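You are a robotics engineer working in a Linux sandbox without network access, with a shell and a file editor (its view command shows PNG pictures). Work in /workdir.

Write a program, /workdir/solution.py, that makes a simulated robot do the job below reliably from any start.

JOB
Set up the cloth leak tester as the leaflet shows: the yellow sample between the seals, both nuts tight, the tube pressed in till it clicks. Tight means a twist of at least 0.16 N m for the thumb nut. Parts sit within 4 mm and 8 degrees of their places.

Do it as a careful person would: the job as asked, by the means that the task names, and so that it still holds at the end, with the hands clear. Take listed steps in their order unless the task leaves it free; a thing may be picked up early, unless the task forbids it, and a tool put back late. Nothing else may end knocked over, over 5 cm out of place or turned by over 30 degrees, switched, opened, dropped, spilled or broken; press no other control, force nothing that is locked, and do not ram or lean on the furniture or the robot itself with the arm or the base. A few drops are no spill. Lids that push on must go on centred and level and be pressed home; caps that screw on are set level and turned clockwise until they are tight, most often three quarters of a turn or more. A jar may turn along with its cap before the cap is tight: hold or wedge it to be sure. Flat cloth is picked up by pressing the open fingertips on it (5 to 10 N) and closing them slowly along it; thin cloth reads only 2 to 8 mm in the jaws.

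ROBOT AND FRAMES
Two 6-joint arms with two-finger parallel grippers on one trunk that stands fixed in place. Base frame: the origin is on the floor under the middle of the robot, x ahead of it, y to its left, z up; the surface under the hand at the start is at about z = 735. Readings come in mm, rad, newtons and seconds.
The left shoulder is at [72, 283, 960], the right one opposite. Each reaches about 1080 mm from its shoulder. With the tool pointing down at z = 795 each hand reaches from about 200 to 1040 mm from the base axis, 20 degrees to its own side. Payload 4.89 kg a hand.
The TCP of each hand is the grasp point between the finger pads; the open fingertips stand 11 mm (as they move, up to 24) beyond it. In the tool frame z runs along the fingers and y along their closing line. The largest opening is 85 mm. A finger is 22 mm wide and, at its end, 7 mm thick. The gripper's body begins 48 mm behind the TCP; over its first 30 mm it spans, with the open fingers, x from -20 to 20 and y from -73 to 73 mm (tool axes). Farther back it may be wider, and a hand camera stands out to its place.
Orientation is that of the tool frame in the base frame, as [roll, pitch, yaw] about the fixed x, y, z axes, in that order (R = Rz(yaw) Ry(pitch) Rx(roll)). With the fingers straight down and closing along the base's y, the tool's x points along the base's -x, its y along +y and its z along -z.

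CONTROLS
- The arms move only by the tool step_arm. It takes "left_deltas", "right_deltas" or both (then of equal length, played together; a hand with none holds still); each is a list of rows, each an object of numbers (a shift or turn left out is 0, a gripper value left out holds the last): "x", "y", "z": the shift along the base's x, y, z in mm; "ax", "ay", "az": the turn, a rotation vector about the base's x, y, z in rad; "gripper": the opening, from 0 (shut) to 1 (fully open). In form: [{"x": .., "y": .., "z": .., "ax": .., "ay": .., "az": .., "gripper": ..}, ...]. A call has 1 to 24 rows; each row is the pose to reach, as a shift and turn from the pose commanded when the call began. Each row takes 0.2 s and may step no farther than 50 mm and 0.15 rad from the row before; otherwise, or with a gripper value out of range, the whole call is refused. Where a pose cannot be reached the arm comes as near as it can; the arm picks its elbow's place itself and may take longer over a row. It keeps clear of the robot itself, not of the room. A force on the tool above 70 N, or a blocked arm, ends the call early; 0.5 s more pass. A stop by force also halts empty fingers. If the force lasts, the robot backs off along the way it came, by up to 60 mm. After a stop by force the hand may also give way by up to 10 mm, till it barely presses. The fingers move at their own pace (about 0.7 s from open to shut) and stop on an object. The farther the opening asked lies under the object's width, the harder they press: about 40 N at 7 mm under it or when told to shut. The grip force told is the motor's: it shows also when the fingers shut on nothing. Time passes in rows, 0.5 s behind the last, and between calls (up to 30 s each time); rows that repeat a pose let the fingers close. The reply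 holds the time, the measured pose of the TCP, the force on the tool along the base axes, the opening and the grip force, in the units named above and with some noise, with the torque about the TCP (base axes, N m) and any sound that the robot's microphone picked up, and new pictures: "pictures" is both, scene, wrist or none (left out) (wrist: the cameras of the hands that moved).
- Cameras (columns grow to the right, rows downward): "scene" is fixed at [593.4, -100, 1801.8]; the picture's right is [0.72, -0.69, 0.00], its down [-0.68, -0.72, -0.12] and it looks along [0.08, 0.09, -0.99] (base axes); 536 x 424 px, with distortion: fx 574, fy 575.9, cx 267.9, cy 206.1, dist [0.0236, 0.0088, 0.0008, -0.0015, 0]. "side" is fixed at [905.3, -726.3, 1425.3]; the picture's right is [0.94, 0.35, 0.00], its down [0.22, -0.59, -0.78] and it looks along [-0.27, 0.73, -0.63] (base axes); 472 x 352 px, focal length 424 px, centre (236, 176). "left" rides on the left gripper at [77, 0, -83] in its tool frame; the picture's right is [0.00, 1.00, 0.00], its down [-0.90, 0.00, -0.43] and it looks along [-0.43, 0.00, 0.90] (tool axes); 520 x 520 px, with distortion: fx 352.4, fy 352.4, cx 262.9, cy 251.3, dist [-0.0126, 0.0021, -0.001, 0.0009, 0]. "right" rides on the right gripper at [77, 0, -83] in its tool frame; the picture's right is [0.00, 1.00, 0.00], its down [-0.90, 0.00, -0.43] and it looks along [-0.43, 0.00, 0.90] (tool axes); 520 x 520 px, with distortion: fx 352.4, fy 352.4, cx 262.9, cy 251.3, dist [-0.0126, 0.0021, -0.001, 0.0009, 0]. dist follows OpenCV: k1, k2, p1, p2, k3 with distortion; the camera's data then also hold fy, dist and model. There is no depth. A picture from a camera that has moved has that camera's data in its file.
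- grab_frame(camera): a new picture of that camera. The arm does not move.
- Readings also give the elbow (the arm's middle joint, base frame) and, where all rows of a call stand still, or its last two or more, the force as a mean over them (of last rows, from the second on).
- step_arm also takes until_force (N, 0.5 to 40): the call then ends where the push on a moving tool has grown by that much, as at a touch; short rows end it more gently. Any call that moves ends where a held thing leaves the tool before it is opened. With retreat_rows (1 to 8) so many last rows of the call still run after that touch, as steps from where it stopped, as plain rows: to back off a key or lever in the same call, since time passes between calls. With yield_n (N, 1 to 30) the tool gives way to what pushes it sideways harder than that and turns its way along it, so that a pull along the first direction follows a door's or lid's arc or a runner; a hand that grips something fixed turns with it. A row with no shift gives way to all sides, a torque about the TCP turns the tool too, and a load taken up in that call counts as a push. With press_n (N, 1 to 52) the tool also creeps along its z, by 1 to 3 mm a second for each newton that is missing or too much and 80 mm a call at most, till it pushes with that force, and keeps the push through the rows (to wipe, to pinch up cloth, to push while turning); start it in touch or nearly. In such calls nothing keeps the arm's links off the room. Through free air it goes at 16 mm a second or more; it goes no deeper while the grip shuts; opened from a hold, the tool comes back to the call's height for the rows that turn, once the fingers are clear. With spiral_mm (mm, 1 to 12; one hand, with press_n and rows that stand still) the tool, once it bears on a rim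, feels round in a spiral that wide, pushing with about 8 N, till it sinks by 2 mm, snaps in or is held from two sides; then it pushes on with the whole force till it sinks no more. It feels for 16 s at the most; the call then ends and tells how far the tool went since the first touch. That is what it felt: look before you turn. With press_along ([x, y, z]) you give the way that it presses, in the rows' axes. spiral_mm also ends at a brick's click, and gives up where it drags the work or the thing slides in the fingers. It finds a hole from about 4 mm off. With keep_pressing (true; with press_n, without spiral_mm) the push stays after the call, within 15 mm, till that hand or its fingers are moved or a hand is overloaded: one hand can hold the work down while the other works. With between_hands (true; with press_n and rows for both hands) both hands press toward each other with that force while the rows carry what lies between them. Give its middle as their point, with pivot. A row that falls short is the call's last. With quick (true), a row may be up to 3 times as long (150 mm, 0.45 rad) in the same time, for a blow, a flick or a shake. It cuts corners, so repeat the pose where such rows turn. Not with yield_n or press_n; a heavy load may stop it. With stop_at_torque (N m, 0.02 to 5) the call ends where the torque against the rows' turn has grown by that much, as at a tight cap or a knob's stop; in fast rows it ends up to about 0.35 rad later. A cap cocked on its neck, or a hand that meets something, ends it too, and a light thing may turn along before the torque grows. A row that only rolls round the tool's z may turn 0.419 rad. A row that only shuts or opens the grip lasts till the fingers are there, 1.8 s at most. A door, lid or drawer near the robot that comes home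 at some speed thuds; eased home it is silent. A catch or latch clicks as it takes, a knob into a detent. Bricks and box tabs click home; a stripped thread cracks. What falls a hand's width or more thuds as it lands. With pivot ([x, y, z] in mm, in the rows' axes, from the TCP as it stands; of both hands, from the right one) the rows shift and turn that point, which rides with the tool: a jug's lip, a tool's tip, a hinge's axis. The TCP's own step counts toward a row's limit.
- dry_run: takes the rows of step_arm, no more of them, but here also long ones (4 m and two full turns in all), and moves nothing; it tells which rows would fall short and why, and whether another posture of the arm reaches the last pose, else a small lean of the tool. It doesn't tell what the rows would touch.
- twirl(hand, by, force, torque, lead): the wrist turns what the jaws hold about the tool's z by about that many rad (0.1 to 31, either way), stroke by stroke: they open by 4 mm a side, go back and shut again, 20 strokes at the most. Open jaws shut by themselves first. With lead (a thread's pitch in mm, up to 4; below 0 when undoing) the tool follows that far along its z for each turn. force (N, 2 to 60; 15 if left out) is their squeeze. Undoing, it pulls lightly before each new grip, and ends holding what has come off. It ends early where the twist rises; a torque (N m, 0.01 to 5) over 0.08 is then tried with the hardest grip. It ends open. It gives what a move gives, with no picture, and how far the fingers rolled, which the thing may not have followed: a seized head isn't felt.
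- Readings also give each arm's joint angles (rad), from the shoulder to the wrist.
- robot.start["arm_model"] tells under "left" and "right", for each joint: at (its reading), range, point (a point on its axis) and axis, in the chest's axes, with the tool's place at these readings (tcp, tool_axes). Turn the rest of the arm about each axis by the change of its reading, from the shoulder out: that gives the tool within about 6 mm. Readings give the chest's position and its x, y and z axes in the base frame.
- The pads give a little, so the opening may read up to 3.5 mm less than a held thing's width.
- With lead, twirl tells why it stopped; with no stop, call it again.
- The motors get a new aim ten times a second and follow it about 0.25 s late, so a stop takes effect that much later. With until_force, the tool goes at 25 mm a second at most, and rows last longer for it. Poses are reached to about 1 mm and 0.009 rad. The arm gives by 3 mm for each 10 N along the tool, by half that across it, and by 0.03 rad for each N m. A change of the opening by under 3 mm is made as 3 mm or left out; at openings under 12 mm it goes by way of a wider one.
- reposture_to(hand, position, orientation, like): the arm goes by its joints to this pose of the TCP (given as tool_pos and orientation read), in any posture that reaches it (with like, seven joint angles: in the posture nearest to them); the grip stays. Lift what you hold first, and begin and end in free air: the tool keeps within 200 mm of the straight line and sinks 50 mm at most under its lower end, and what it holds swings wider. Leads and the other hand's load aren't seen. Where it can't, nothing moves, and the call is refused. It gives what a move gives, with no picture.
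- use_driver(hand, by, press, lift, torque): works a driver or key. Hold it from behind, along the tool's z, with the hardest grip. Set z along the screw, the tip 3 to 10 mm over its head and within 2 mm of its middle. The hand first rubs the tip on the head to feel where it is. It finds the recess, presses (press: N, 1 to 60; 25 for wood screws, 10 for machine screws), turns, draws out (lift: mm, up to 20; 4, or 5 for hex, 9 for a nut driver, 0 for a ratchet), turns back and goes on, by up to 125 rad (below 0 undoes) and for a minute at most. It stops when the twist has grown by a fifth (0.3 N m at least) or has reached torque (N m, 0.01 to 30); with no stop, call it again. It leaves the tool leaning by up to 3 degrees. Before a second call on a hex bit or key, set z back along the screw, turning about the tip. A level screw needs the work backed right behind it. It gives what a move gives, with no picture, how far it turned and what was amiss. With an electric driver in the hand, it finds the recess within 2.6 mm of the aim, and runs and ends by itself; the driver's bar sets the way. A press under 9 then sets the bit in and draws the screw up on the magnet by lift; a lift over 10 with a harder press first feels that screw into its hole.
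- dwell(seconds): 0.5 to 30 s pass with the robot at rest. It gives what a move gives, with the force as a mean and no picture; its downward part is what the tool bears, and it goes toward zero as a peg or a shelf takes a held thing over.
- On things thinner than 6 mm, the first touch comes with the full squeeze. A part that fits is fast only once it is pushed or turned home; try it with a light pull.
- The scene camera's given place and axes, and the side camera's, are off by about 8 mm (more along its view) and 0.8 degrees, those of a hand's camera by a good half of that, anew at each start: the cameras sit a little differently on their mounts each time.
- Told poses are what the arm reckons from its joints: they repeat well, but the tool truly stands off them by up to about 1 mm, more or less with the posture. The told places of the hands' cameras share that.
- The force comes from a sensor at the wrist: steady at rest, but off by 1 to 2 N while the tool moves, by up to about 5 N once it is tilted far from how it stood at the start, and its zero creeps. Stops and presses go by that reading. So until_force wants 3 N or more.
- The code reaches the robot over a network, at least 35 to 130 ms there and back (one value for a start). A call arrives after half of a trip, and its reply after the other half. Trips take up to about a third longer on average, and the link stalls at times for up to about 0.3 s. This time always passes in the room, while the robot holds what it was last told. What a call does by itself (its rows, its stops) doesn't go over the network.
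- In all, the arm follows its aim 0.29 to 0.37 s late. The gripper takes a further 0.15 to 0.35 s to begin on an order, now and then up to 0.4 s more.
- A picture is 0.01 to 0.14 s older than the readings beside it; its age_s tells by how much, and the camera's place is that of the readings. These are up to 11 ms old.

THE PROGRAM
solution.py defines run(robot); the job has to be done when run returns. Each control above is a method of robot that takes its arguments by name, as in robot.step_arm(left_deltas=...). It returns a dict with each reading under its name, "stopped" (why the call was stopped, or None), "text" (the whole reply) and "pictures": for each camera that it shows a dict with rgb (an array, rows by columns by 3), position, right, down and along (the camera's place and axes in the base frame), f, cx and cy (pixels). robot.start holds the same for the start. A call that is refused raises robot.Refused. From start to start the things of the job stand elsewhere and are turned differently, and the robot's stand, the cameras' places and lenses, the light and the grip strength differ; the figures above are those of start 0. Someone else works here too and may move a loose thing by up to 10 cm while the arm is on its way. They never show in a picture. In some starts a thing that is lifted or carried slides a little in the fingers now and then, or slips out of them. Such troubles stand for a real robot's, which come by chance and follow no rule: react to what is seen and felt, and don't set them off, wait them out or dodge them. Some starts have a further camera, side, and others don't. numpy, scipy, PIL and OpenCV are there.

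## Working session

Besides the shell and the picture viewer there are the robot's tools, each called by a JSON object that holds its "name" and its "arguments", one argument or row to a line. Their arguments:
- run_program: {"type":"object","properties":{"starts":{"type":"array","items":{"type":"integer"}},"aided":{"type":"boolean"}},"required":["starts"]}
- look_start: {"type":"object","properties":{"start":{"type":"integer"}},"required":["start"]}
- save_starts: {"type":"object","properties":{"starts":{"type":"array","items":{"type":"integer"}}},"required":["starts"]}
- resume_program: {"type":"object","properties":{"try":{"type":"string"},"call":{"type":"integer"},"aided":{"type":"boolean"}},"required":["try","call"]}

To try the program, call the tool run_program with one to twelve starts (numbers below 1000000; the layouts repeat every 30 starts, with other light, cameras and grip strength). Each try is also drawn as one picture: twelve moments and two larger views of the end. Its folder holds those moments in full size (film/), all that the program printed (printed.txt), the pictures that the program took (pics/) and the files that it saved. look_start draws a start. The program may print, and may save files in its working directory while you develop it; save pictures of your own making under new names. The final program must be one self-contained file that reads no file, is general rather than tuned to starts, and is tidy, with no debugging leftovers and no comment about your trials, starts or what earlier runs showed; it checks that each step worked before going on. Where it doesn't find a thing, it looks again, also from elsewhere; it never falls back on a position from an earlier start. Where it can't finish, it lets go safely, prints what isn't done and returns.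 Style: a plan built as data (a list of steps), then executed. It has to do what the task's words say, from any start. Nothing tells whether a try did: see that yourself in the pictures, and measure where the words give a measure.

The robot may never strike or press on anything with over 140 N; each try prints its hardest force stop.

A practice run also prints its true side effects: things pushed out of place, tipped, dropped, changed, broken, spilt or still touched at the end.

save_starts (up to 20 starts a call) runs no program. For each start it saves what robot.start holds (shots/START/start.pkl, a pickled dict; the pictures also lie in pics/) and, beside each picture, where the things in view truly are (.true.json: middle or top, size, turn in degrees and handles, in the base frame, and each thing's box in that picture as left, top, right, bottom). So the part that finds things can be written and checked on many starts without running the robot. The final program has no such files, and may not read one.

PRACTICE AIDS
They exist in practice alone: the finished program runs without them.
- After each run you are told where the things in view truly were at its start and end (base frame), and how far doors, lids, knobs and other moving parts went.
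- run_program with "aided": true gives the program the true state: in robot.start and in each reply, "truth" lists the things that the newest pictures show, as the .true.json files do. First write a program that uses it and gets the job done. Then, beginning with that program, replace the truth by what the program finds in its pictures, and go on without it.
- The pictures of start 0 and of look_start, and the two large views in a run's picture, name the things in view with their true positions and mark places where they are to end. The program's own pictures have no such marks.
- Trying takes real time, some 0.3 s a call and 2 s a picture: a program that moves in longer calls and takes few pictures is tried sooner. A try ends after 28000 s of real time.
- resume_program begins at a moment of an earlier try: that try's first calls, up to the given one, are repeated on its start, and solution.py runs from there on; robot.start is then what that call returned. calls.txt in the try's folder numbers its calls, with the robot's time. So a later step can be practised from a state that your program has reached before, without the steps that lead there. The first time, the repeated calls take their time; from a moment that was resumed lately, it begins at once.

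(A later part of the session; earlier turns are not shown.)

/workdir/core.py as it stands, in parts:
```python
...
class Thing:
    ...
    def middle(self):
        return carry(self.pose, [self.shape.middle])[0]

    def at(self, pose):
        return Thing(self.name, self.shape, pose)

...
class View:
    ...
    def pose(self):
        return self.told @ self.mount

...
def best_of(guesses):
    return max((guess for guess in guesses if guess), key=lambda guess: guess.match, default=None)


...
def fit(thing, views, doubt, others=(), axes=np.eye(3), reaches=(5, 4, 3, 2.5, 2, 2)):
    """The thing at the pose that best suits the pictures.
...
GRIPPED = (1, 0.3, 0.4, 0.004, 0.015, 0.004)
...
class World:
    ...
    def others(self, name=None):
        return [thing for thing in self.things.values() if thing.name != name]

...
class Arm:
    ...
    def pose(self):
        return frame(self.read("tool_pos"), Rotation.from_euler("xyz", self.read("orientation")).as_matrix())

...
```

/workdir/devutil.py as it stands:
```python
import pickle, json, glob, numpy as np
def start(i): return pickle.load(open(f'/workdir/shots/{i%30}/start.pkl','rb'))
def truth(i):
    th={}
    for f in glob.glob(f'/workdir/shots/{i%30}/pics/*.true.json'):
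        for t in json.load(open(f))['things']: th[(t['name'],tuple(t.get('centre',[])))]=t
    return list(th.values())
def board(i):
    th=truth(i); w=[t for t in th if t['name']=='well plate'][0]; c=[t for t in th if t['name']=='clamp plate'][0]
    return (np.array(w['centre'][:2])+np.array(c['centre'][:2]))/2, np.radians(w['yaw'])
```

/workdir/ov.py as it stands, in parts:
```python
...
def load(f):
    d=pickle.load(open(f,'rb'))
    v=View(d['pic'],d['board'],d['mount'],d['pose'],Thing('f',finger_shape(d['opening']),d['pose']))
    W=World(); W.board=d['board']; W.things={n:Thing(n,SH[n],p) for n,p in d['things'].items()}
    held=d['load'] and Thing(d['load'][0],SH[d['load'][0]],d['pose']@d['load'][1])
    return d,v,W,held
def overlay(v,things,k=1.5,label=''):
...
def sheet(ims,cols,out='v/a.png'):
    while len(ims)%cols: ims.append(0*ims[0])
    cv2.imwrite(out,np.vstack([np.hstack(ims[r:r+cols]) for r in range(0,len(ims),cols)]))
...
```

View /workdir/v/a.png

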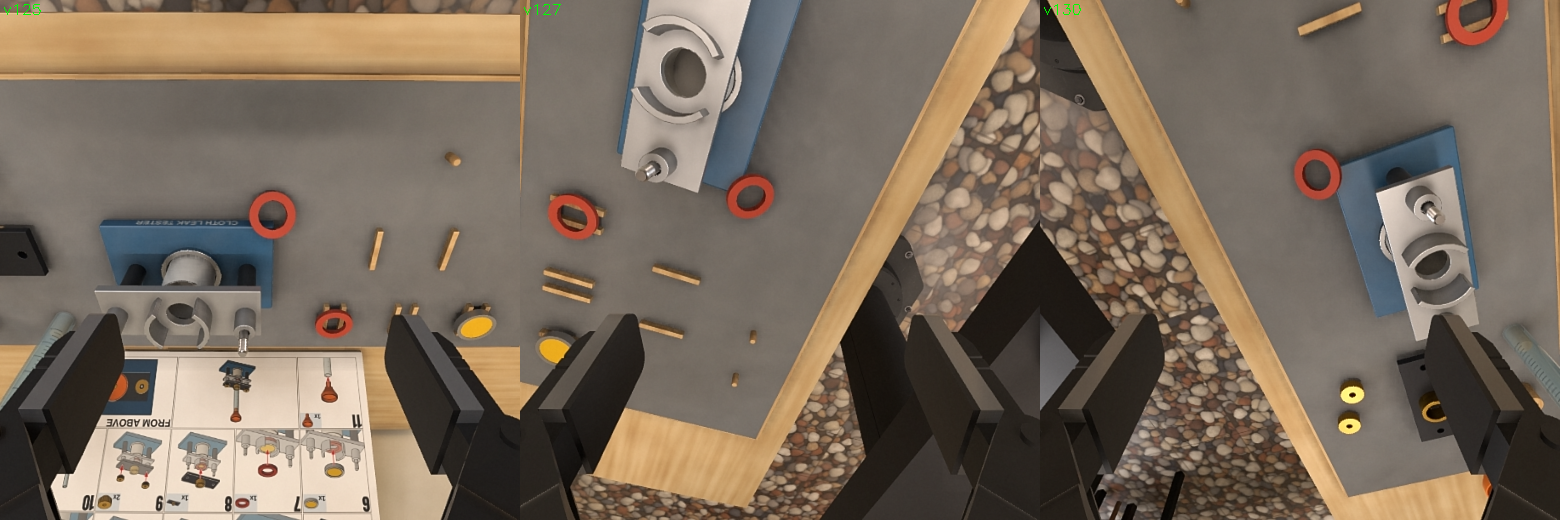

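```bash
cd /workdir && for f in runs/01[345]*/log.txt; do grep -B2 -A0 "slipped" $f | grep -v "fit\[" | cut -c1-190 | sed "s|^|${f:5:11} |" | sed -E 's/ err \[[^]]*\]//; s/F \[[^]]*\]//; s/ +/ /g'; done | head -70; grep -h "found" runs/01[345]*/log.txt | head -40
```

```text
015_start48 52 t167 w461 8r d [ 17.1 -41.4 18.1] z 860.9 w 18.8 25.7 
015_start48 53 t168 w462 15r d [89.4 89.8 83.4] z 920.7 w 10.0 0.0 STOP row 4: the held thing left the tool 
015_start48 !!! the sleeve 1 slipped out of the fingers; trying again
015_start48 --
015_start48 110 t330 w672 14r d [ 26.5 -178.7 9.1] z 815.2 w 47.2 0.0 STOP row 13: the held thing left the tool 
015_start48 !!! the well plate slipped out of the fingers; trying again
015_start48 --
015_start48 242 t723 w1316 6r d [-24.8 13.5 18.5] z 818.9 w 56.0 27.7 
015_start48 243 t724 w1318 17r d [90. 90.6 90.7] z 916.3 w 47.2 0.0 STOP row 6: the held thing left the tool heard: thud
015_start48 !!! the clamp plate slipped out of the fingers; trying again
015_start48 --
015_start48 571 t2076 w4752 6r d [-26.9 16.8 17.8] z 816.3 w 56.0 27.7 
015_start48 572 t2078 w4755 18r d [89.9 90. 90.6] z 917.5 w 47.2 0.0 STOP row 7: the held thing left the tool 
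015_start48 !!! the clamp plate slipped out of the fingers; trying again
015_start48 --
015_start48 664 t2444 w5632 6r d [-26.3 16.2 17.5] z 815.7 w 56.0 27.8 
015_start48 665 t2447 w5637 18r d [89.7 89.8 90.9] z 941.4 w 47.2 0.1 STOP row 13: the held thing left the tool heard: thud
015_start48 !!! the clamp plate slipped out of the fingers; trying again
015_start48 --
015_start48 727 t2734 w6080 5r d [-23.2 -5.4 1.7] z 811.5 w 56.0 27.3 
015_start48 728 t2736 w6082 15r d [90.2 89.3 90.8] z 888.6 w 47.2 0.0 STOP row 5: the held thing left the tool 
015_start48 !!! the clamp plate slipped out of the fingers; trying again
015_start55 lowered to [-0.62 0.16 97.92]
015_start55 152 t424 w689 1r {'pictures': 'wrist'} d [0. 0. 0.] z 870.4 w 25.2 0.4 STOP row 1: the held thing left the tool stops so far: 1
015_start55 !!! the seal 2 slipped out of the fingers; trying again
   found (np.float64(0.7), array([ 555.63, -720.23,  821.43]), 'tilt 0')
   found (np.float64(0.85), array([ 497.33, -270.91,  767.55]), 'tilt 0')
   found (np.float64(0.62), array([1043.04, -187.72,  820.6 ]), 'tilt 0')
   found (np.float64(0.88), array([ 737.78, -169.1 ,  768.06]), 'tilt 0')
   found (np.float64(0.91), array([1007.5 , -307.97,  765.48]), 'tilt 0')
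   found (np.float64(0.84), array([ 937.63, -392.95,  752.59]), 'tilt 0')
   found (np.float64(0.68), array([1008.71, -223.65,  820.03]), 'tilt 0')
   found None
   found (np.float64(0.62), array([1017.79, -387.63,  758.71]), 'tilt 90')
   found (np.float64(0.58), array([ 929.3 , -299.53,  758.73]), 'tilt 88')
   found (np.float64(0.6), array([1017.58, -390.35,  757.33]), 'tilt 82')
   found (np.float64(0.52), array([1017.13, -388.54,  759.56]), 'tilt 86')
   found (np.float64(0.58), array([ 928.86, -300.3 ,  758.9 ]), 'tilt 84')
   found None
   found (np.float64(0.86), array([611.79, 230.17, 768.88]), 'tilt 0')
   found (np.float64(0.84), array([788.74,  80.48, 827.85]), 'tilt 0')
   found None
   found None
   found (np.float64(0.74), array([1007.41, -222.8 ,  820.23]), 'tilt 0')
   found (np.float64(0.84), array([824.69, -24.21, 858.55]), 'tilt 0')
   found (np.float64(0.67), array([ 555.31, -669.64,  821.12]), 'tilt 0')
   found (np.float64(0.69), array([1009.08, -223.49,  820.27]), 'tilt 0')
   found (np.float64(0.93), array([ 694.63, -215.96,  772.44]), 'tilt 0')
   found (np.float64(0.87), array([ 674.55, -166.47,  759.32]), 'tilt 0')
   found (np.float64(0.88), array([ 719.  , -273.85,  756.67]), 'tilt 1')
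   found (np.float64(0.88), array([ 725.04, -262.72,  756.79]), 'tilt 0')
   found (np.float64(0.46), array([ 743.65, -267.21,  772.68]), 'tilt 1')
   found (np.float64(0.5), array([ 743.62, -266.82,  773.07]), 'tilt 0')
   found (np.float64(0.5), array([ 711.64, -279.79,  772.7 ]), 'tilt 2')
   found (np.float64(0.31), array([ 710.67, -280.06,  768.92]), 'tilt 3')
   found None
   found (np.float64(0.49), array([ 711.48, -280.02,  771.93]), 'tilt 3')
   found (np.float64(0.32), array([ 712.84, -278.63,  772.79]), 'tilt 2')
   found (np.float64(0.47), array([ 712.76, -278.92,  773.18]), 'tilt 2')
   found (np.float64(0.32), array([ 710.92, -280.28,  769.34]), 'tilt 3')
   found (np.float64(0.52), array([ 712.24, -279.46,  772.92]), 'tilt 1')
   found (np.float64(0.33), array([ 711.75, -279.63,  770.25]), 'tilt 2')
   found (np.float64(0.53), array([ 712.46, -279.17,  772.71]), 'tilt 1')
   found (np.float64(0.31), array([ 713.09, -278.4 ,  772.6 ]), 'tilt 2')
   found None
```

```bash
cd /workdir && for r in 017_start63 017_start77 017_start85 017_start72 017_start66; do echo == $r; grep -E "DROP|found|!!!|swap|set_down" runs/$r/log.txt | sed -E 's/; trying again//; s/ +/ /g' | cut -c1-90 | head -42; done
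```

```text
== 017_start63
 DROP sleeve 1 at [-127.3 -107.1 77.8]
!!! the sleeve 1 slipped out of the fingers
 found None
 found 0.36 [-158.6 -102.1 28.6] tilt 20
 found 0.42 [-230.3 0.6 14.9] tilt 73
 found None
 found None
 found None
!!! the sleeve 1 is nowhere to be seen
 found None
 found None
 found None
 found None
 found None
!!! the sleeve 1 is nowhere to be seen
 found None
 found 0.92 [-151.2 -108.2 27.5] tilt 0
 DROP seal 1 at [-126.1 20.4 82.4]
!!! the seal 1 slipped out of the fingers
 found 0.92 [-125.7 20.7 2.6] tilt 0
!!! the seal 1 is not between the fingers
 -- set_down
 DROP hoop at [-185.1 23.3 57.6]
!!! the hoop slipped out of the fingers
 found 0.86 [-198.5 34.8 9.6] tilt 15
 DROP seal 2 at [-127.3 20.5 136.1]
!!! the seal 2 slipped out of the fingers
 found 0.92 [-125.6 18.2 2.7] tilt 0
!!! the fingers did not get the seal 2
!!! the fingers did not get the seal 2
!!! the seal 2 slipped out of the fingers
 found 0.92 [-125.5 18. 2.5] tilt 0
!!! there is no way to take the seal 2
 found 0.90 [-125.3 18.1 2.6] tilt 0
 DROP nut 2 at [170.6 -87.5 57.5]
!!! the nut 2 slipped out of the fingers
 found 0.85 [189.4 -93.1 7.2] tilt 0
 DROP tube at [143.8 115.8 124.5]
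!!! the tube slipped out of the fingers
 found 0.75 [ 83.4 134.4 12.1] tilt 90
 -- swap
 -- swap
== 017_start77
 found 0.68 [170.5 109.5 74.7] tilt 0
 DROP cup at [-272.9 -105. 179.2]
!!! the cup slipped out of the fingers
 found 0.88 [-272.7 -106.5 22.6] tilt 0
 DROP well plate at [-146.6 -62.6 77.3]
!!! the well plate slipped out of the fingers
 found 0.82 [-168. -46.2 19.5] tilt 9
 DROP seal 1 at [-184.9 71.3 124.5]
!!! the seal 1 slipped out of the fingers
 found 0.87 [-196. 77.5 3.5] tilt 1
 DROP hoop at [-276.5 84.1 63.3]
!!! the hoop slipped out of the fingers
 found 0.87 [-301.6 95.1 8.8] tilt 13
 DROP seal 2 at [-128.4 24.1 65.4]
!!! the seal 2 slipped out of the fingers
 found 0.88 [-133.2 45.2 3.7] tilt 0
 DROP clamp plate at [230.6 0. 78.4]
!!! the clamp plate slipped out of the fingers
 found 0.86 [229.6 0.3 19.2] tilt 1
 DROP nut 1 at [-41.5 -96.3 58.8]
!!! the nut 1 slipped out of the fingers
 found 0.82 [-22.8 -92.5 7.8] tilt 0
 DROP tube at [160. 24.1 142.3]
!!! the tube slipped out of the fingers
 found 0.67 [163.5 45.9 74.7] tilt 0
 DROP funnel at [290. 70.7 89.8]
!!! the funnel slipped out of the fingers
 found 0.83 [299. 81.2 30.3] tilt 0
== 017_start85
 -- swap
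 -- swap
!!! the views of the base do not agree
 DROP seal 1 at [-152.1 41.9 52.3]
!!! the seal 1 slipped out of the fingers
 found 0.88 [-165.7 52.6 3.9] tilt 0
 -- set_down
 DROP hoop at [-144.7 -29.9 51.6]
!!! the hoop slipped out of the fingers
 found 0.90 [-158.6 -15.7 4.5] tilt 1
 DROP clamp plate at [ 88.2 -64.8 132.5]
!!! the clamp plate slipped out of the fingers
 found 0.82 [100.2 -58.7 20. ] tilt 19
 DROP nut 1 at [ 128.8 -123.9 57.6]
!!! the nut 1 slipped out of the fingers
 found 0.83 [ 155.5 -130. 7.8] tilt 0
== 017_start72
 found 0.79 [-329.8 105.4 12.8] tilt 1
 found 0.54 [171. 109.3 75.2] tilt 0
 found 0.57 [170.3 109.9 75.6] tilt 0
 found 0.37 [-341.1 -192.5 -12.6] tilt 90
 found 0.33 [ 274.4 -148.4 4. ] tilt 90
 DROP cup at [-100.1 -130.7 177.3]
!!! the cup slipped out of the fingers
 found 0.39 [-175.3 -9.6 38.7] tilt 101
 found 0.39 [-221.1 -7.7 42.2] tilt 96
 found 0.51 [-189.7 6.4 33.9] tilt 92
!!! the camera cannot be brought to look there
 found 0.43 [-173.1 -10.4 41.6] tilt 101
 found 0.39 [-278.8 -6. 39. ] tilt 88
 found None
 found None
 found 0.39 [-188.5 6.2 41.6] tilt 91
 found 0.39 [-268.7 -6.5 42.4] tilt 93
 found None
!!! the cup is nowhere to be seen
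 found None
 found 0.40 [-279. -4.5 32.9] tilt 88
 found 0.52 [-238. 3.5 46.2] tilt 75
!!! the camera cannot be brought to look there
 found 0.41 [-173.5 -10.1 40.8] tilt 101
 found 0.39 [-270.2 -3. 38.7] tilt 72
 found 0.52 [-201.2 6.6 34.7] tilt 93
!!! the camera cannot be brought to look there
 found 0.39 [-175.9 -9.6 37.7] tilt 101
 found 0.38 [-219.1 -7.9 42.8] tilt 96
 found 0.57 [-230.6 6.3 30.9] tilt 93
!!! the camera cannot be brought to look there
 found 0.40 [-173.2 -9.9 39.8] tilt 102
 found 0.40 [-272.9 -1. 32. ] tilt 72
 found 0.50 [-221.2 6.4 41.5] tilt 91
 found None
!!! the camera cannot be brought to look there
 found 0.40 [-175.4 -9.5 38.1] tilt 101
 found 0.40 [-232.3 -7.7 40.2] tilt 96
 found 0.55 [-191.1 6.7 41.3] tilt 93
!!! the camera cannot be brought to look there
 found 0.41 [-172.7 -10.5 42. ] tilt 101
 found 0.40 [-232.5 -8. 42.2] tilt 96
== 017_start66
 found 0.79 [170.1 110.3 75.1] tilt 0
 DROP well plate at [-124.5 -92.6 72.8]
!!! the well plate slipped out of the fingers
 found 0.90 [-135.7 -76.3 14. ] tilt 0
 DROP seal 1 at [-79.7 -51.1 123.9]
!!! the seal 1 slipped out of the fingers
 found 0.05 [10.3 9.9 82.4] tilt 0
!!! the seal 1 is nowhere to be seen
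 found 0.04 [10.3 9.9 82.1] tilt 0
!!! the seal 1 is nowhere to be seen
 found 0.05 [10.5 9.9 82.7] tilt 0
!!! the seal 1 is nowhere to be seen
 found 0.05 [10.2 10.1 82.2] tilt 0
!!! the seal 1 is nowhere to be seen
 found 0.05 [10.2 10. 82.1] tilt 0
!!! the seal 1 is nowhere to be seen
 found 0.05 [10.2 9.9 82.4] tilt 0
 found None
!!! the seal 1 is nowhere to be seen
 found 0.04 [10. 10. 82.3] tilt 0
!!! the seal 1 is nowhere to be seen
 found 0.04 [10.2 9.8 82.3] tilt 0
!!! the seal 1 is nowhere to be seen
 found 0.05 [10.3 9.9 82.5] tilt 0
 found None
!!! the seal 1 is nowhere to be seen; leaving it at that
!!! Not done: put the seal 1, put the hoop, put the seal 2, put the clamp plate, put the n
```

```bash
cd /workdir && awk '/DROP seal 2/{f=1} f{print} /DROP nut/{exit}' runs/017_start63/log.txt | sed -E 's/ w[0-9]+ / /; s/; trying again//; s/ +/ /g' | grep -v "1r {'pictures" | cut -c1-170 | head -64
```

```text
 DROP seal 2 at [-127.3 20.5 136.1]
386 t1139 8r g56 d [ 0. 0. 101.6] err [-0. -0.1 0. ] z 922.2 F [-0.6 0.4 -0.5] w 56.2 0.1 heard: thud
!!! the seal 2 slipped out of the fingers
 -- recover
387 t1141 3r g68 d [0. 0. 0.] err [0.1 0.1 0. ] z 922.2 F [-0.5 0.4 -0.6] w 68.5 0.0 
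388 t1145 16r d [ 0. 0. 125.] err [-0.4 0. 0. ] z 1047.2 F [-0.7 -0.2 -0.6] w 68.5 0.1 
===== carry_out put seal 2
 -- locate put seal 2
 -- look_closely put seal 2
389 t1149 15r g85 d [-42. -41.7 -60.9] err [ 0.8 -0.2 0.1] z 986.4 F [-0.5 -0.5 -0.5] w 85.1 0.1 
391 t1154 19r g85 d [62.1 28.7 6.9] err [-0.1 -0.1 -0.3] z 993.0 F [0.1 0.8 0.6] w 85.1 0.0 
393 t1159 17r g85 d [-14.3 14.7 0.2] err [-0.3 -0.3 0.3] z 993.5 F [ 0.4 0. -0.6] w 85.1 0.0 
394 t1163 16r g85 d [-11.9 12.4 -0.2] err [ 0.5 0.3 -0.1] z 993.2 F [ 0.8 0.7 -0.1] w 85.1 0.2 
 fit[look_closely] seal 2 0.14 tool d [0.1 0.32 0.16] deg [-0. -0. -0.]
 found 0.92 [-125.6 18.2 2.7] tilt 0
396 t1167 7r g85 d [ 9. -20.5 -131.2] err [ 0.5 0.2 -0. ] z 862.1 F [-0.8 0.2 0.6] w 85.1 0.0 
 follow seal 2 0.89 [-125.5 18.2 3. ] tilt 0
398 t1174 23r {'until_force': 8} g58 d [ -0.8 0.2 -91.9] err [-0.7 -0.5 -0.1] z 770.3 F [ 0.1 0.3 -0.5] w 58.5 0.1 
 fit[pick_up] seal 2 0.86 tool d [-0.13 -0.21 -0.21] deg [-0. -0.1 0. ]
400 t1177 3r g25 d [0. 0. 0.] err [0.9 0.7 5.5] z 776.0 F [0. 0.1 0.1] w 24.8 0.2 STOP row 3: the held thing left the tool 
!!! the fingers did not get the seal 2
 -- recover
401 t1178 3r g37 d [0. 0. 0.] err [0.1 0.1 0. ] z 776.0 F [-0.1 -0.1 -0.2] w 36.6 0.0 
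402 t1182 16r d [ 0. 0. 125.] err [-0.3 0. -0.3] z 900.7 F [ 0.2 -0.2 -0.8] w 36.6 0.0 
===== carry_out put seal 2
403 t1185 4r g85 d [ 0.1 -0.7 -38.3] err [ 0.3 -0. 0.1] z 862.5 F [-0.3 0.4 -0.1] w 84.7 0.0 
 follow seal 2 0.90 [-125.7 17.9 3.2] tilt 0
405 t1191 23r {'until_force': 8} g58 d [ -0.9 0.4 -91.9] err [-0. 0.3 0.2] z 770.8 F [-0.3 0.2 0.2] w 58.1 0.1 
 fit[pick_up] seal 2 0.87 tool d [ 0.01 0.1 -0.11] deg [-0. -0.1 0. ]
407 t1195 3r g25 d [0. 0. 0.] err [0.5 0.1 5. ] z 776.1 F [-0.7 0.4 0.4] w 24.8 0.4 STOP row 3: the held thing left the tool 
!!! the fingers did not get the seal 2
 -- recover
408 t1196 3r g37 d [0. 0. 0.] err [0. 0. 0.] z 776.1 F [-0.6 0.3 -0.1] w 36.6 0.1 
409 t1200 16r d [ 0. 0. 125.] err [ 0.1 0. -0.1] z 901.0 F [ 0.1 0. -0.7] w 36.6 0.1 
===== carry_out put seal 2
410 t1202 4r g85 d [ -0.5 -0.7 -38.4] err [ 0.2 0.5 -0.7] z 861.9 F [-0.3 -0.3 0.5] w 85.1 0.0 
 follow seal 2 0.89 [-125.9 18.1 3.2] tilt 0
412 t1208 23r {'until_force': 8} g58 d [ -0.4 0.1 -91.5] err [ 0.3 -0.8 -0.1] z 770.6 F [-0.6 0. -0.3] w 58.5 0.0 
 fit[pick_up] seal 2 0.86 tool d [-0.52 0.01 0.15] deg [-0. -0. 0.]
414 t1211 3r g25 d [0. 0. 0.] err [0.1 0.3 5.1] z 775.9 F [ 0.2 -1.3 8.5] w 25.5 2.3 
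415 t1212 4r d [ 0. 0. 32.] err [ 0.1 0.1 -31.9] z 776.0 F [-0.4 0. -0.8] w 24.8 0.0 STOP row 1: the held thing left the tool 
!!! the seal 2 slipped out of the fingers
 -- recover
416 t1214 3r g37 d [0. 0. 0.] err [-0.1 -0.1 0.4] z 776.4 F [ 0.2 0.5 -0.6] w 36.6 0.1 
417 t1218 16r d [ 0. 0. 125.] err [ 0.1 0.1 -0.4] z 901.0 F [-0.6 0.9 -0.6] w 36.6 0.0 
===== carry_out put seal 2
 -- locate put seal 2
 -- look_closely put seal 2
418 t1222 18r g85 d [-45.9 -37.9 85.3] err [ 0.3 -0.1 0.2] z 986.5 F [ 0. -0.6 0. ] w 85.1 0.0 
420 t1227 19r g85 d [62.3 28.6 6.8] err [-0.3 -0. 0.2] z 993.5 F [-0.5 -0.1 0.6] w 85.1 0.1 
422 t1232 17r g85 d [-14.1 14.7 -0.1] err [ 0.2 -0.4 -0.2] z 993.2 F [ 0.1 -0.1 0.1] w 85.1 0.1 
423 t1236 16r g85 d [-12.4 12.4 0.1] err [0.1 0.4 0.1] z 993.4 F [-0.6 0.4 -0.3] w 85.1 0.0 
 fit[look_closely] seal 2 0.14 tool d [0.09 0.3 0.08] deg [-0. -0. 0.]
 found 0.92 [-125.5 18. 2.5] tilt 0
!!! there is no way to take the seal 2
 -- recover
425 t1245 3r g85 d [0. 0. 0.] err [0. 0. 0.1] z 993.4 F [-0.6 0.4 -0.4] w 85.1 0.1 
426 t1249 13r d [ 0. 0. 93.8] err [-0.2 0.4 -0.4] z 1086.8 F [-0.3 0.9 -0.3] w 85.1 0.1 
===== carry_out put seal 2
 -- locate put seal 2
 -- look_closely put seal 2
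427 t1253 18r g85 d [ -35.9 -56. -100.5] err [ 0.4 -0.3 -0.1] z 986.2 F [-0.1 -0.1 0.3] w 85.1 0.1 
429 t1258 19r g85 d [62. 28.9 7. ] err [-0.4 -0.2 0.2] z 993.5 F [0. 0.4 0.5] w 85.1 0.1 
431 t1264 17r g85 d [-14.1 14.8 -0.1] err [0.2 0.3 0.1] z 993.5 F [0.4 0.5 0.6] w 85.1 0.0 
```

```bash
cd /workdir && for f in runs/01[4-7]*/log.txt; do awk -v f=${f:5:11} '/follow seal/{fo=$0} /pick /{pk=$0} /===== /{pk=""} /until_force.: 8/{dn=$0} / 3r  g25 /{print f, fo, "|", pk, "|", $0; n=1; next} n&&/fit.sight_load/{print "        ",$0; n=0}' $f; done | sed -E 's/ t[0-9]+ w[0-9]+ 3r +g25 d \[[^]]*\]//; s/ +/ /g; s/follow //; s/fit.sight_load. seal .//; s/STOP.*/STOP/' | awk '/^01/{printf "\n%s",$0; next}{printf " >%s",$0}' | cut -c1-215
```

```text
014_start38 seal 1 0.76 [ 600.19 -255.18 756.53] tilt 0 | | 103 err [0.1 0.2 1.3] z 778.9 F [ 0.3 -0.2 2.9] w 28.4 9.7  >  0.75 tool d [0.59 0.01 0.06] deg [-0. 0.4 -0. ]
014_start38 seal 2 0.74 [ 600.19 -340.3 756.35] tilt 0 | | 131 err [0. 0.3 1.1] z 779.2 F [ 0.2 -0.2 3.6] w 28.8 9.7  >  0.70 tool d [0.64 0.02 0.07] deg [-0. 0.4 0. ]
014_start42 seal 1 0.80 [806.1 42.02 756.44] tilt 0 | | 106 err [0. 0. 1.] z 779.0 F [-0.5 -0.2 4. ] w 27.5 12.3  >  0.43 tool d [0.63 0.03 0.07] deg [0. 0.1 0. ]
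014_start42 seal 2 0.81 [746.03 101.97 756.52] tilt 0 | | 134 err [-0.2 0.2 2.1] z 780.4 F [-0.9 0.1 4.1] w 28.1 12.2  >  0.70 tool d [0.99 0.02 0.06] deg [ 0. -0. 0.]
014_start55 seal 1 0.85 [675.18 315.23 757.16] tilt 0 | | 112 err [-0.6 0.2 1.2] z 782.6 F [-0.5 -0.2 2.7] w 27.9 10.1  >  0.50 tool d [ 0.5 0.02 -0.06] deg [ 0. -0.2 0. ]
014_start55 seal 2 0.84 [735.44 255.03 757.44] tilt 0 | | 149 err [-0.2 0.5 5.3] z 786.7 F [0. 0.3 0.8] w 25.2 0.0 STOP
014_start55 seal 2 0.86 [736.2 256.37 757.47] tilt 0 | | 157 err [ 0. 0. -0.1] z 781.2 F [0.6 0.2 0.3] w 25.2 0.0 
014_start55 seal 2 0.85 [735.28 265.69 757.09] tilt 0 | | 166 err [0.2 0.1 1.4] z 782.8 F [ 0.2 -0.4 3.2] w 28.3 9.2  >  0.34 tool d [ 0.41 0.11 -0.06] deg [-0. -0.1 0. ]
014_start59 seal 1 0.78 [709.73 67.09 757.32] tilt 1 | | 83 err [-0.2 0.2 0.1] z 778.4 F [-0.2 -0.9 -0.1] w 27.5 10.8  >  0.79 tool d [ 0.34 -0.02 -0.08] deg [-0. -0.2 -0. ]
014_start59 seal 2 0.77 [770.1 6.89 756.42] tilt 0 | | 111 err [0.1 0. 1. ] z 779.3 F [-0.1 -2.2 3.3] w 27.5 11.0  >  0.73 tool d [ 0.64 -0.02 0.08] deg [-0. 0.3 0. ]
015_start33 seal 1 0.78 [771.5 148.26 757.32] tilt 0 | | 116 err [ 0.6 -0.5 0.7] z 780.5 F [-0.5 -0.9 0.3] w 27.7 8.6 hardest press of base, trunk or arm so far: 37 N | stops so far: 1 >  0.76 tool d [1.22 0.12 0.02
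015_start33 seal 2 0.71 [711.39 208.79 758.56] tilt 5 | | 147 err [0. 0.1 0.3] z 780.6 F [0.1 0.3 1.2] w 27.3 7.8 hardest press of base, trunk or arm so far: 37 N | stops so far: 1 >  0.46 tool d [ 0.06 -0.16 -0.28]
015_start33 seal 2 0.79 [ 746.78 -144.85 750.87] tilt 0 | | 161 err [0.3 0. 1.5] z 772.6 F [-0.3 0. 2.8] w 27.3 7.5 hardest press of base, trunk or arm so far: 37 N | stops so far: 1 >  0.64 tool d [ 0.9 -0. 0.11] d
015_start39 seal 1 0.81 [711.55 67.21 756.74] tilt 0 | | 93 err [-0.1 0.5 0.6] z 779.0 F [-0.4 -1.4 3.8] w 27.2 9.5  >  0.81 tool d [ 0.39 0.01 -0.13] deg [-0. 0.1 -0. ]
015_start39 seal 2 0.80 [771.74 7.1 756.57] tilt 0 | | 125 err [0.2 0.1 0.9] z 779.7 F [ 0. -1.2 3. ] w 27.2 9.3  >  0.80 tool d [ 0.65 -0.01 -0.02] deg [ 0. 0.3 -0. ]
015_start46 seal 1 0.78 [ 550.04 -254.81 756.86] tilt 0 | | 102 err [0. 0.2 0.8] z 779.2 F [-0.6 0.3 2. ] w 27.6 12.8  >  0.75 tool d [ 0.65 0.03 -0.04] deg [-0. 0. -0.]
015_start46 seal 2 0.77 [ 550.13 -339.74 756.54] tilt 0 | | 134 err [ 0. -0.2 0.6] z 779.0 F [ 0. -0.1 -0.4] w 27.1 13.0  >  0.74 tool d [ 0.75 0.04 -0.1 ] deg [-0. -0.2 -0. ]
015_start48 seal 1 0.78 [712.01 66.91 756.04] tilt 0 | | 141 err [0. 0.2 1. ] z 778.9 F [-0.2 -1.1 4.1] w 28.4 10.8  >  0.74 tool d [ 0.5 -0.05 0.01] deg [ 0. 0.4 -0. ]
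015_start48 seal 2 0.77 [771.88 6.43 755.88] tilt 0 | | 173 err [ 0.1 -0.2 0.6] z 778.5 F [-0.1 -1.2 2.6] w 28.4 10.8  >  0.67 tool d [ 0.54 -0.06 -0.09] deg [-0. 0.3 -0. ]
015_start51 seal 1 0.82 [499.75 60.84 756.77] tilt 1 | | 105 err [0. 0.2 1.3] z 778.8 F [-1.6 -1.1 3.4] w 28.5 8.5  >  0.75 tool d [ 0.92 -0.04 0.18] deg [-0. -0.1 -0. ]
015_start51 seal 2 0.79 [499.21 145.89 757.28] tilt 2 | | 144 err [-0.1 0. 1.3] z 779.8 F [-1.9 -0.3 4.1] w 28.5 8.7  >  0.76 tool d [ 0.73 -0.03 0.24] deg [-0. 0.1 -0. ]
015_start55 seal 1 0.83 [735.58 254.84 757. ] tilt 0 | | 98 err [-0.2 0.2 0.7] z 780.9 F [0.1 0.6 2. ] w 28.3 10.8 stops so far: 1 >  0.69 tool d [ 0.53 -0.03 -0.1 ] deg [0. 0.2 0. ]
015_start55 seal 2 0.85 [675.18 315.44 756.12] tilt 0 | | 131 err [0.1 0.1 1.1] z 781.4 F [-0.1 0.1 1.5] w 27.9 10.4 stops so far: 1 >  0.45 tool d [ 0.31 -0. -0.05] deg [ 0. 0. -0.]
015_start55 seal 2 0.89 [710.22 -38.37 750.17] tilt 0 | | 144 err [-0.1 -0.4 2. ] z 773.3 F [-1. -0.9 4.6] w 28.3 12.1 stops so far: 1 >  0.79 tool d [ 1.04 -0.08 0.28] deg [0. 0.6 0. ]
017_start63 seal 1 0.80 [-245.2 104.7 11.6] tilt 1 | | 277 err [0.2 0. 0.5] z 779.4 F [-0.4 0.5 0.8] w 28.5 9.5  >  0.75 tool d [ 0.46 -0.01 -0.14] deg [-0. -0.1 -0. ]
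017_start63 seal 1 0.91 [-136.7 0.1 3.1] tilt 0 | | 305 err [0.1 0. 1.4] z 771.9 F [-2. 0. 4.2] w 28.1 10.3  >  0.79 tool d [ 1.07 -0.02 0.27] deg [-0. 0.6 -0. ]
017_start63 seal 1 0.87 [ 29.7 -119.6 3.9] tilt 0 | | 332 err [-0.2 -0.3 0.9] z 771.7 F [-1.4 0. 3.6] w 28.5 9.3  >  0.81 tool d [ 0.8 -0.01 0.02] deg [-0. 0.4 0. ]
017_start63 seal 2 0.84 [-160.2 104.9 11.1] tilt 0 | pick right cost 1.1 hand tilt 0 hold tilt 0 | 382 err [0. 0.1 0.9] z 779.6 F [-0.1 -0.7 2.9] w 27.8 8.7  >  0.67 tool d [ 0.52 0.01 -0.04] deg [0. 0. 0.]
017_start63 seal 2 0.89 [-125.5 18.2 3. ] tilt 0 | | 400 err [0.9 0.7 5.5] z 776.0 F [0. 0.1 0.1] w 24.8 0.2 STOP
017_start63 seal 2 0.90 [-125.7 17.9 3.2] tilt 0 | | 407 err [0.5 0.1 5. ] z 776.1 F [-0.7 0.4 0.4] w 24.8 0.4 STOP
017_start63 seal 2 0.89 [-125.9 18.1 3.2] tilt 0 | | 414 err [0.1 0.3 5.1] z 775.9 F [ 0.2 -1.3 8.5] w 25.5 2.3 
017_start63 seal 2 0.89 [-125.3 18.1 2.8] tilt 0 | | 438 err [-0.1 0. 2.4] z 772.7 F [-2.4 -0.5 4.4] w 28.1 10.2  >  0.66 tool d [1.11 0.03 0.09] deg [-0. -0.3 -0. ]
017_start64 seal 1 0.82 [-160.1 105.1 10.8] tilt 1 | | 127 err [0.1 0. 0.8] z 778.9 F [-0.4 -0.2 2.9] w 28.1 8.0  >  0.72 tool d [ 0.67 -0.05 -0.02] deg [-0. 0.1 -0. ]
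017_start64 seal 1 0.81 [-0.4 17.6 92.7] tilt 34 | pick right cost 1.5 hand tilt 30 hold tilt 10 | 147 err [0.3 0.2 0.1] z 858.1 F [1.9 1.1 0.8] w 25.5 1.3 
017_start64 seal 1 0.78 [-2.9 13.6 91.9] tilt 33 | pick right cost 1.5 hand tilt 23 hold tilt 10 | 161 err [-5.5 -2.4 1.6] z 859.4 F [-16.3 -12.8 9.9] w 28.5 10.1 
017_start66 seal 1 0.76 [-245. 104.9 11.1] tilt 0 | | 118 err [-0.1 0.1 1.2] z 779.9 F [-1.2 -0.2 5.7] w 28.3 9.0  >  0.79 tool d [ 0.7 0.01 -0. ] deg [ 0. 0.3 -0. ]
017_start77 seal 1 0.77 [-244.5 105.5 11.1] tilt 0 | | 140 err [-0.4 0. 1.3] z 779.2 F [-1.4 -0.8 2.3] w 27.9 10.6  >  0.72 tool d [0.55 0.14 0.06] deg [-0. 0.2 -0. ]
017_start77 seal 1 0.86 [-195.7 78. 3.2] tilt 1 | | 158 err [0.1 0.2 1.2] z 771.8 F [-2.4 -1.5 5.4] w 27.9 10.9  >  0.63 tool d [0.51 0.07 0.05] deg [0. 0.2 0. ]
017_start77 seal 2 0.77 [-159.6 105.3 11.6] tilt 1 | | 207 err [0.1 0.1 0. ] z 779.4 F [-0.8 -1.2 2.6] w 27.9 10.1  >  0.72 tool d [-0.11 0.11 -0.19] deg [ 0. -0.2 -0. ]
017_start77 seal 2 0.88 [-132.9 46.1 3.3] tilt 0 | | 225 err [-0.2 0.4 1.7] z 772.1 F [0. 0.7 2.6] w 27.9 10.4  >  0.53 tool d [0.57 0.14 0.07] deg [-0. 0. -0.]
017_start85 seal 1 0.79 [-245.3 105.2 10.6] tilt 0 | pick right cost 1.7 hand tilt 10 hold tilt 10 | 118 err [-0.3 -0.1 0.5] z 780.0 F [ 0.2 -0.3 3.5] w 27.6 8.9  >  0.69 tool d [ 0.36 0.02 -0.13] deg [0. 0.1 0. ]
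017_start85 seal 1 0.80 [-166. 52.6 3.6] tilt 0 | | 136 err [-0.3 0.1 1.8] z 772.0 F [-0.6 -0.1 4. ] w 27.3 8.9  >  0.77 tool d [0.96 0.07 0.23] deg [0. 0.6 0. ]
017_start85 seal 1 0.84 [ -30.2 -120.4 3.5] tilt 0 | | 164 err [0.1 0.1 0.7] z 771.4 F [-0.1 0.1 2.5] w 27.3 8.0  >  0.73 tool d [ 0.4 0.02 -0.06] deg [-0. 0.1 -0. ]
017_start85 seal 2 0.79 [-160. 105. 10.8] tilt 0 | pick right cost 1.6 hand tilt 10 hold tilt 10 | 213 err [0.1 0.2 1.4] z 780.7 F [ 0.3 -0.9 3.7] w 27.3 9.1  >  0.71 tool d [ 0.73 0.04 -0. ] deg [0. 0.1 0. ]
```

```bash
cd /workdir && cat > t24.py <<'EOF'
from pics_util import *
import ov,pickle
ims=[];n=0
for f in sorted(glob.glob('runs/01[57]*/v*.pkl')):
    d=pickle.load(open(f,'rb'))
    if d['load'] and d['load'][0].startswith('seal'):
        d,v,W,held=ov.load(f); others=W.others(held.name)
        if abs(held.middle[2]-d['board'][2,3]-43)>6: continue
        best=[]
        for sx in np.arange(0.98,1.25,0.03):
            g=best_of(fit(held.at(held.pose@np.diag([sx,(d['opening']-dw)/44,1,1])),[v],GRIPPED,others,d['pose'][:3,:3],(3,2.5,2,2)) for dw in (1.8,1,0.2))
            best.append((g.match,sx,g))
        m,sx,g=max(best,key=lambda b:b[0])
        print(f[5:],d['opening'],' '.join('%.2f'%b[0] for b in best),'best %.2f'%sx,(g.middle-held.middle)@d['pose'][:3,:3])
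        if n%3==0 and len(ims)<8: os.environ['CROP']='180,230,340,390'; ims.append(ov.overlay(v,[g],2.6,f[5:]))
        n+=1
ov.sheet(ims,4)
EOF
OMP_NUM_THREADS=1 python3 t24.py
```

```text
015_start33/v118.pkl 27 0.80 0.79 0.60 0.44 0.38 0.33 0.30 0.26 0.24 0.27 best 0.98 [1.28 0.11 0.07]
015_start33/v149.pkl 27 0.41 0.60 0.63 0.59 0.51 0.54 0.49 0.39 0.35 0.33 best 1.04 [ 0.12  0.07 -0.1 ]
015_start39/v095.pkl 27 0.83 0.83 0.74 0.49 0.42 0.41 0.41 0.37 0.33 0.32 best 0.98 [ 0.39  0.01 -0.06]
015_start39/v127.pkl 27 0.81 0.81 0.64 0.49 0.40 0.34 0.40 0.36 0.33 0.31 best 0.98 [ 0.66 -0.    0.07]
015_start46/v104.pkl 28 0.78 0.77 0.66 0.48 0.40 0.39 0.39 0.36 0.34 0.32 best 0.98 [ 0.75  0.01 -0.09]
015_start46/v136.pkl 27 0.79 0.80 0.69 0.50 0.41 0.37 0.39 0.36 0.32 0.31 best 1.01 [0.51 0.03 0.22]
015_start48/v143.pkl 28 0.75 0.75 0.57 0.43 0.37 0.41 0.37 0.32 0.30 0.29 best 0.98 [ 0.59 -0.07 -0.01]
015_start48/v175.pkl 28 0.72 0.73 0.55 0.42 0.37 0.42 0.38 0.32 0.29 0.28 best 1.01 [ 0.23 -0.09  0.38]
015_start51/v107.pkl 28 0.70 0.72 0.59 0.49 0.43 0.37 0.32 0.32 0.31 0.32 best 1.01 [ 0.77 -0.04  0.33]
015_start51/v146.pkl 28 0.74 0.73 0.59 0.47 0.39 0.33 0.34 0.33 0.32 0.34 best 0.98 [0.78 0.   0.2 ]
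015_start55/v100.pkl 28 0.75 0.73 0.62 0.49 0.42 0.30 0.26 0.26 0.29 0.28 best 0.98 [ 0.7  -0.05 -0.14]
015_start55/v133.pkl 28 0.55 0.68 0.55 0.46 0.45 0.40 0.35 0.30 0.29 0.28 best 1.01 [ 0.65 -0.02  0.01]
017_start63/v279.pkl 28 0.77 0.78 0.70 0.49 0.40 0.43 0.40 0.36 0.32 0.30 best 1.01 [0.16 0.01 0.28]
017_start63/v384.pkl 28 0.77 0.78 0.67 0.51 0.43 0.37 0.40 0.37 0.34 0.31 best 1.01 [0.4  0.01 0.17]
017_start64/v129.pkl 28 0.74 0.73 0.55 0.48 0.39 0.33 0.37 0.36 0.30 0.27 best 0.98 [ 0.68 -0.06  0.08]
017_start66/v120.pkl 28 0.79 0.80 0.62 0.48 0.37 0.41 0.38 0.34 0.34 0.30 best 1.01 [ 0.31 -0.01  0.52]
017_start77/v142.pkl 28 0.72 0.71 0.55 0.41 0.33 0.39 0.36 0.32 0.29 0.31 best 0.98 [ 0.67  0.16 -0.09]
017_start77/v209.pkl 28 0.76 0.76 0.59 0.50 0.52 0.44 0.37 0.32 0.29 0.26 best 0.98 [-0.16  0.18 -0.08]
017_start85/v120.pkl 27 0.75 0.74 0.68 0.49 0.37 0.32 0.30 0.28 0.32 0.31 best 0.98 [ 0.48  0.04 -0.21]
017_start85/v215.pkl 27 0.72 0.70 0.52 0.46 0.38 0.35 0.32 0.30 0.32 0.32 best 0.98 [0.79 0.05 0.09]
```

View /workdir/v/a.png

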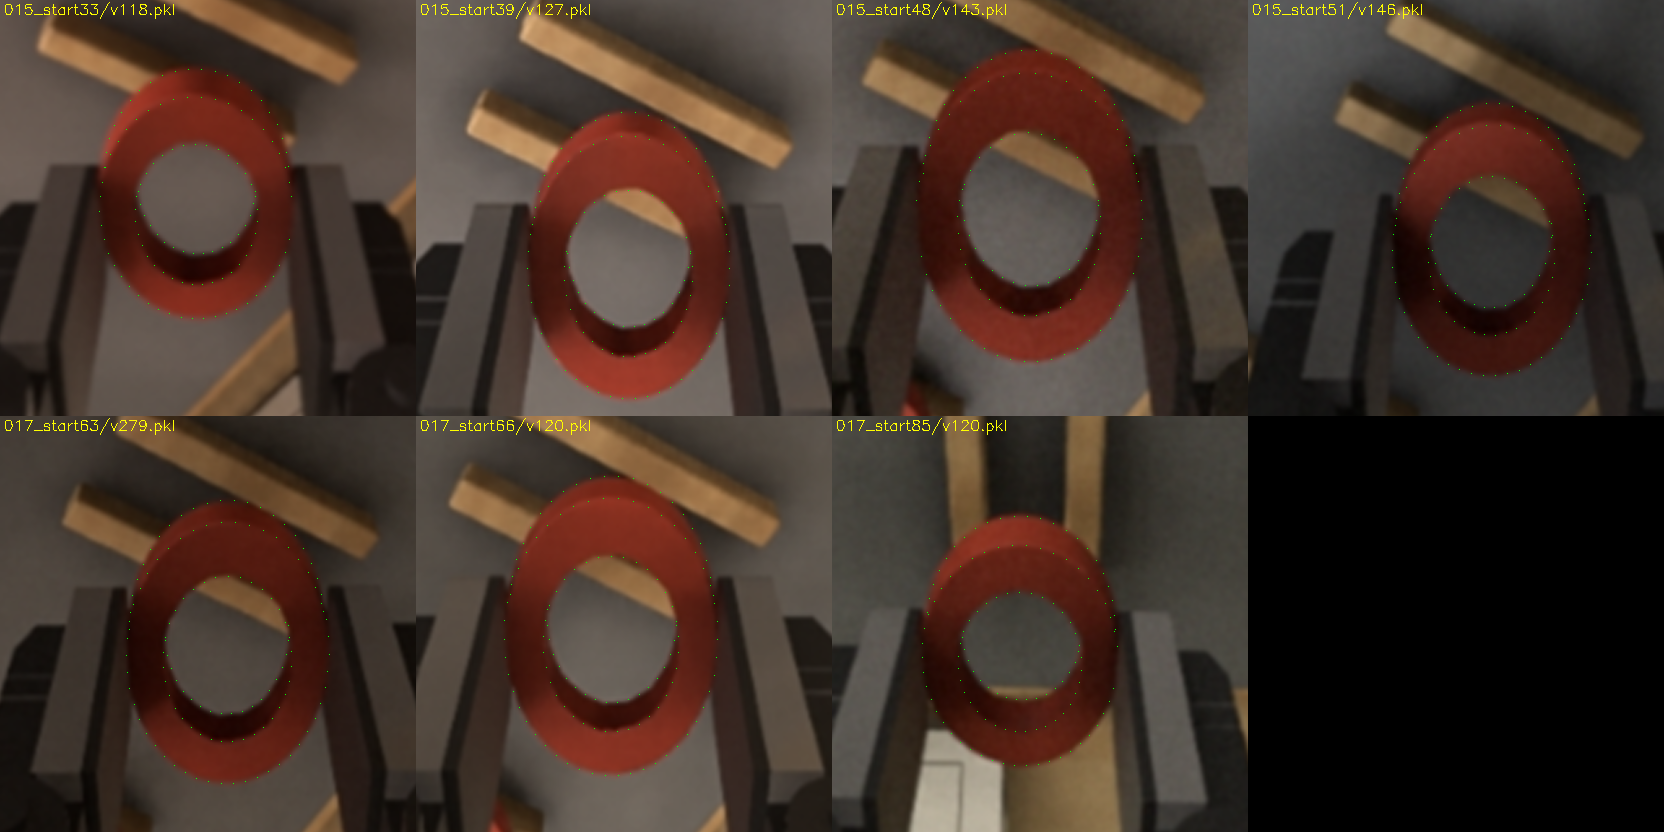

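```bash
cd /workdir && ls runs/00[5-9]* runs/01[0-3]* | grep -E "runs|log|printed" | tr '\n' ' '; echo; for f in runs/0{07,08,09,10,11,12,13}*/; do for g in $f/log.txt $f/printed.txt; do [ -f $g ] && awk -v f=$g '/seal/{s=14} s>0&&/ g[0-9]+ /{print f,$0} {s--}' $g; done; done | grep -v "g85" | sed -E 's/ +/ /g' | cut -c1-190 | head -30
```

```text
runs/005_start4: printed.txt runs/006_start1: printed.txt runs/006_start12: printed.txt runs/006_start25: printed.txt runs/007_start4: log.txt printed.txt runs/008_start4: log.txt printed.txt runs/009_start4: log.txt printed.txt runs/010_start4: log.txt printed.txt runs/011_start4: log.txt printed.txt runs/012_start4: log.txt printed.txt runs/013_start1: log.txt printed.txt runs/013_start4: log.txt printed.txt 
runs/007_start4//log.txt 23 t85 23r {'until_force': 8} g64 d [ 0.6 -0.6 -90.7] err [-0.1 -0.8 -0.1] z 791.9 F [-0.4 0.2 0.1] w 64.5 0.1 right joints allow a turn about the tool's z of: [5.06
runs/007_start4//log.txt 26 t90 3r g46 d [0. 0. 0.] err [0. 0. 0.2] z 792.1 F [-0.6 0.9 0.3] w 50.5 20.0 right joints allow a turn about the tool's z of: [5.061, -1.047]
runs/007_start4//log.txt 105 t264 23r {'until_force': 8} g58 d [ -0. -0.3 -91.6] err [-0.3 -0.5 0.2] z 777.3 F [-0.3 0.3 0.2] w 58.5 0.1 right joints allow a turn about the tool's z of: [5.4
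runs/007_start4//log.txt 108 t270 3r g40 d [0. 0. 0.] err [-0.1 0. 0.1] z 776.9 F [-0.1 0.3 -0.1] w 41.2 4.6 right joints allow a turn about the tool's z of: [5.411, -0.698]
runs/009_start4//log.txt 23 t83 23r {'until_force': 8} g64 d [ 0.5 -0.2 -90.9] err [-0.2 -0.5 0.2] z 791.9 F [ 0.2 0.6 -0.2] w 64.5 0.0 
runs/009_start4//log.txt 26 t88 3r g46 d [0. 0. 0.] err [ 0. -0.1 0.2] z 791.1 F [-0.9 0. 0.6] w 50.5 20.5 
runs/010_start4//log.txt 3 t278 23r {'until_force': 8} g58 d [ 0.5 0.6 -92.2] err [ 0.4 0.4 -0.6] z 777.3 F [-1.1 0.7 0.1] w 58.5 0.1 
runs/010_start4//log.txt 6 t283 3r g25 d [0. 0. 0.] err [ 0.2 -0.2 0.9] z 779.4 F [-1.3 1.2 3. ] w 27.5 8.9 
runs/010_start4//log.txt 14 t304 3r g56 d [0. 0. 0.] err [-1. -0.3 0.3] z 850.5 F [-1. 0.7 -0.3] w 56.5 0.1 
runs/010_start4//log.txt 20 t320 23r {'until_force': 8} g58 d [ 1. -0.5 -91.2] err [ 0.6 0. -0.1] z 776.8 F [-1. 0.7 0.6] w 58.5 0.0 
runs/010_start4//log.txt 23 t325 3r g39 d [0. 0. 0.] err [ 0. -0.1 0.1] z 777.2 F [-1.4 0.8 1.1] w 44.5 20.9 
runs/011_start4//log.txt 3 t359 23r {'until_force': 8} g58 d [ 0.2 -0.2 -92. ] err [-0.4 0. -0.4] z 777.6 F [-0.7 0.7 0.7] w 58.0 0.0 
runs/011_start4//log.txt 6 t365 3r g25 d [0. 0. 0.] err [0.2 0.1 0.6] z 778.3 F [-0.8 1.3 0.5] w 27.2 10.0 
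runs/011_start4//log.txt 14 t382 3r g56 d [0. 0. 0.] err [ 0. -0.1 0. ] z 864.4 F [-1.3 1.5 0.3] w 56.8 0.0 
runs/011_start4//log.txt 20 t398 23r {'until_force': 8} g70 d [ 0. 0.9 -92.2] err [-0.1 0.6 -0.4] z 769.8 F [-0.7 0.2 0.5] w 70.5 0.0 
runs/011_start4//log.txt 23 t403 3r g49 d [0. 0. 0.] err [-0.1 0. 0. ] z 770.6 F [-0.8 -0.3 0.4] w 56.0 41.5 
runs/013_start1//log.txt 24 t93 w194 23r {'until_force': 8} g64 d [ 0.6 -0.4 -91.5] err [-0.1 0. -0.7] z 791.1 F [0.1 0. 0.1] w 64.5 0.0 
runs/013_start1//log.txt 26 t96 w198 3r g46 d [0. 0. 0.] err [-0.1 0. 0. ] z 791.2 F [ 0.2 -0.1 0.1] w 49.2 17.4 
runs/013_start1//log.txt 97 t299 w426 23r {'until_force': 8} g58 d [ 0. -0.1 -92. ] err [ 0.3 0.1 -0. ] z 778.3 F [0.3 0. 0.4] w 58.5 0.0 
runs/013_start1//log.txt 100 t304 w432 3r g25 d [0. 0. 0.] err [0. 0.2 1.4] z 780.2 F [-0.8 0.4 3.1] w 28.5 9.2 
runs/013_start1//log.txt 107 t323 w455 3r g58 d [0. 0. 0.] err [0. 0. 0.] z 850.8 F [0.2 0.2 0.1] w 58.0 0.0 
runs/013_start1//log.txt 112 t337 w465 23r {'until_force': 8} g58 d [ -0.2 0.1 -92. ] err [-0. 0.2 -0. ] z 777.3 F [0.3 0.4 0.4] w 58.0 0.2 
runs/013_start1//log.txt 115 t342 w472 3r g39 d [0. 0. 0.] err [0. 0. 0.1] z 778.3 F [0.4 0.4 0.1] w 44.5 18.1 
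runs/013_start1//log.txt 126 t373 w499 23r {'until_force': 8} g58 d [ -0.4 0.5 -92. ] err [-0.5 0.1 0.5] z 779.0 F [ 0.5 0.4 -0.1] w 58.0 0.0 
runs/013_start1//log.txt 128 t376 w504 3r g25 d [0. 0. 0.] err [ 0.1 -0.1 0.5] z 779.6 F [-0.1 0.1 2.7] w 28.5 9.7 
runs/013_start1//log.txt 134 t392 w525 3r g58 d [0. 0. 0.] err [0. 0.1 0. ] z 865.7 F [0.5 0.3 0.2] w 57.5 0.1 
runs/013_start1//log.txt 139 t405 w535 23r {'until_force': 8} g70 d [ 1.1 0. -91.5] err [ 0. -0. 0.1] z 771.1 F [0.5 0.6 0.3] w 70.5 0.1 
runs/013_start1//log.txt 141 t408 w539 3r g47 d [0. 0. 0.] err [-0.1 0.1 0. ] z 771.3 F [0.5 0.5 0.1] w 56.0 30.9 
runs/013_start4//log.txt 23 t92 w150 23r {'until_force': 8} g64 d [ -0.1 0.1 -91.5] err [ 0.3 0. -0.5] z 790.9 F [-0.7 0.5 -0.1] w 64.5 0.0 
runs/013_start4//log.txt 25 t94 w154 3r g46 d [0. 0. 0.] err [ 0.1 -0.1 0.2] z 791.2 F [-0.8 0.5 0.1] w 50.5 20.6 
```

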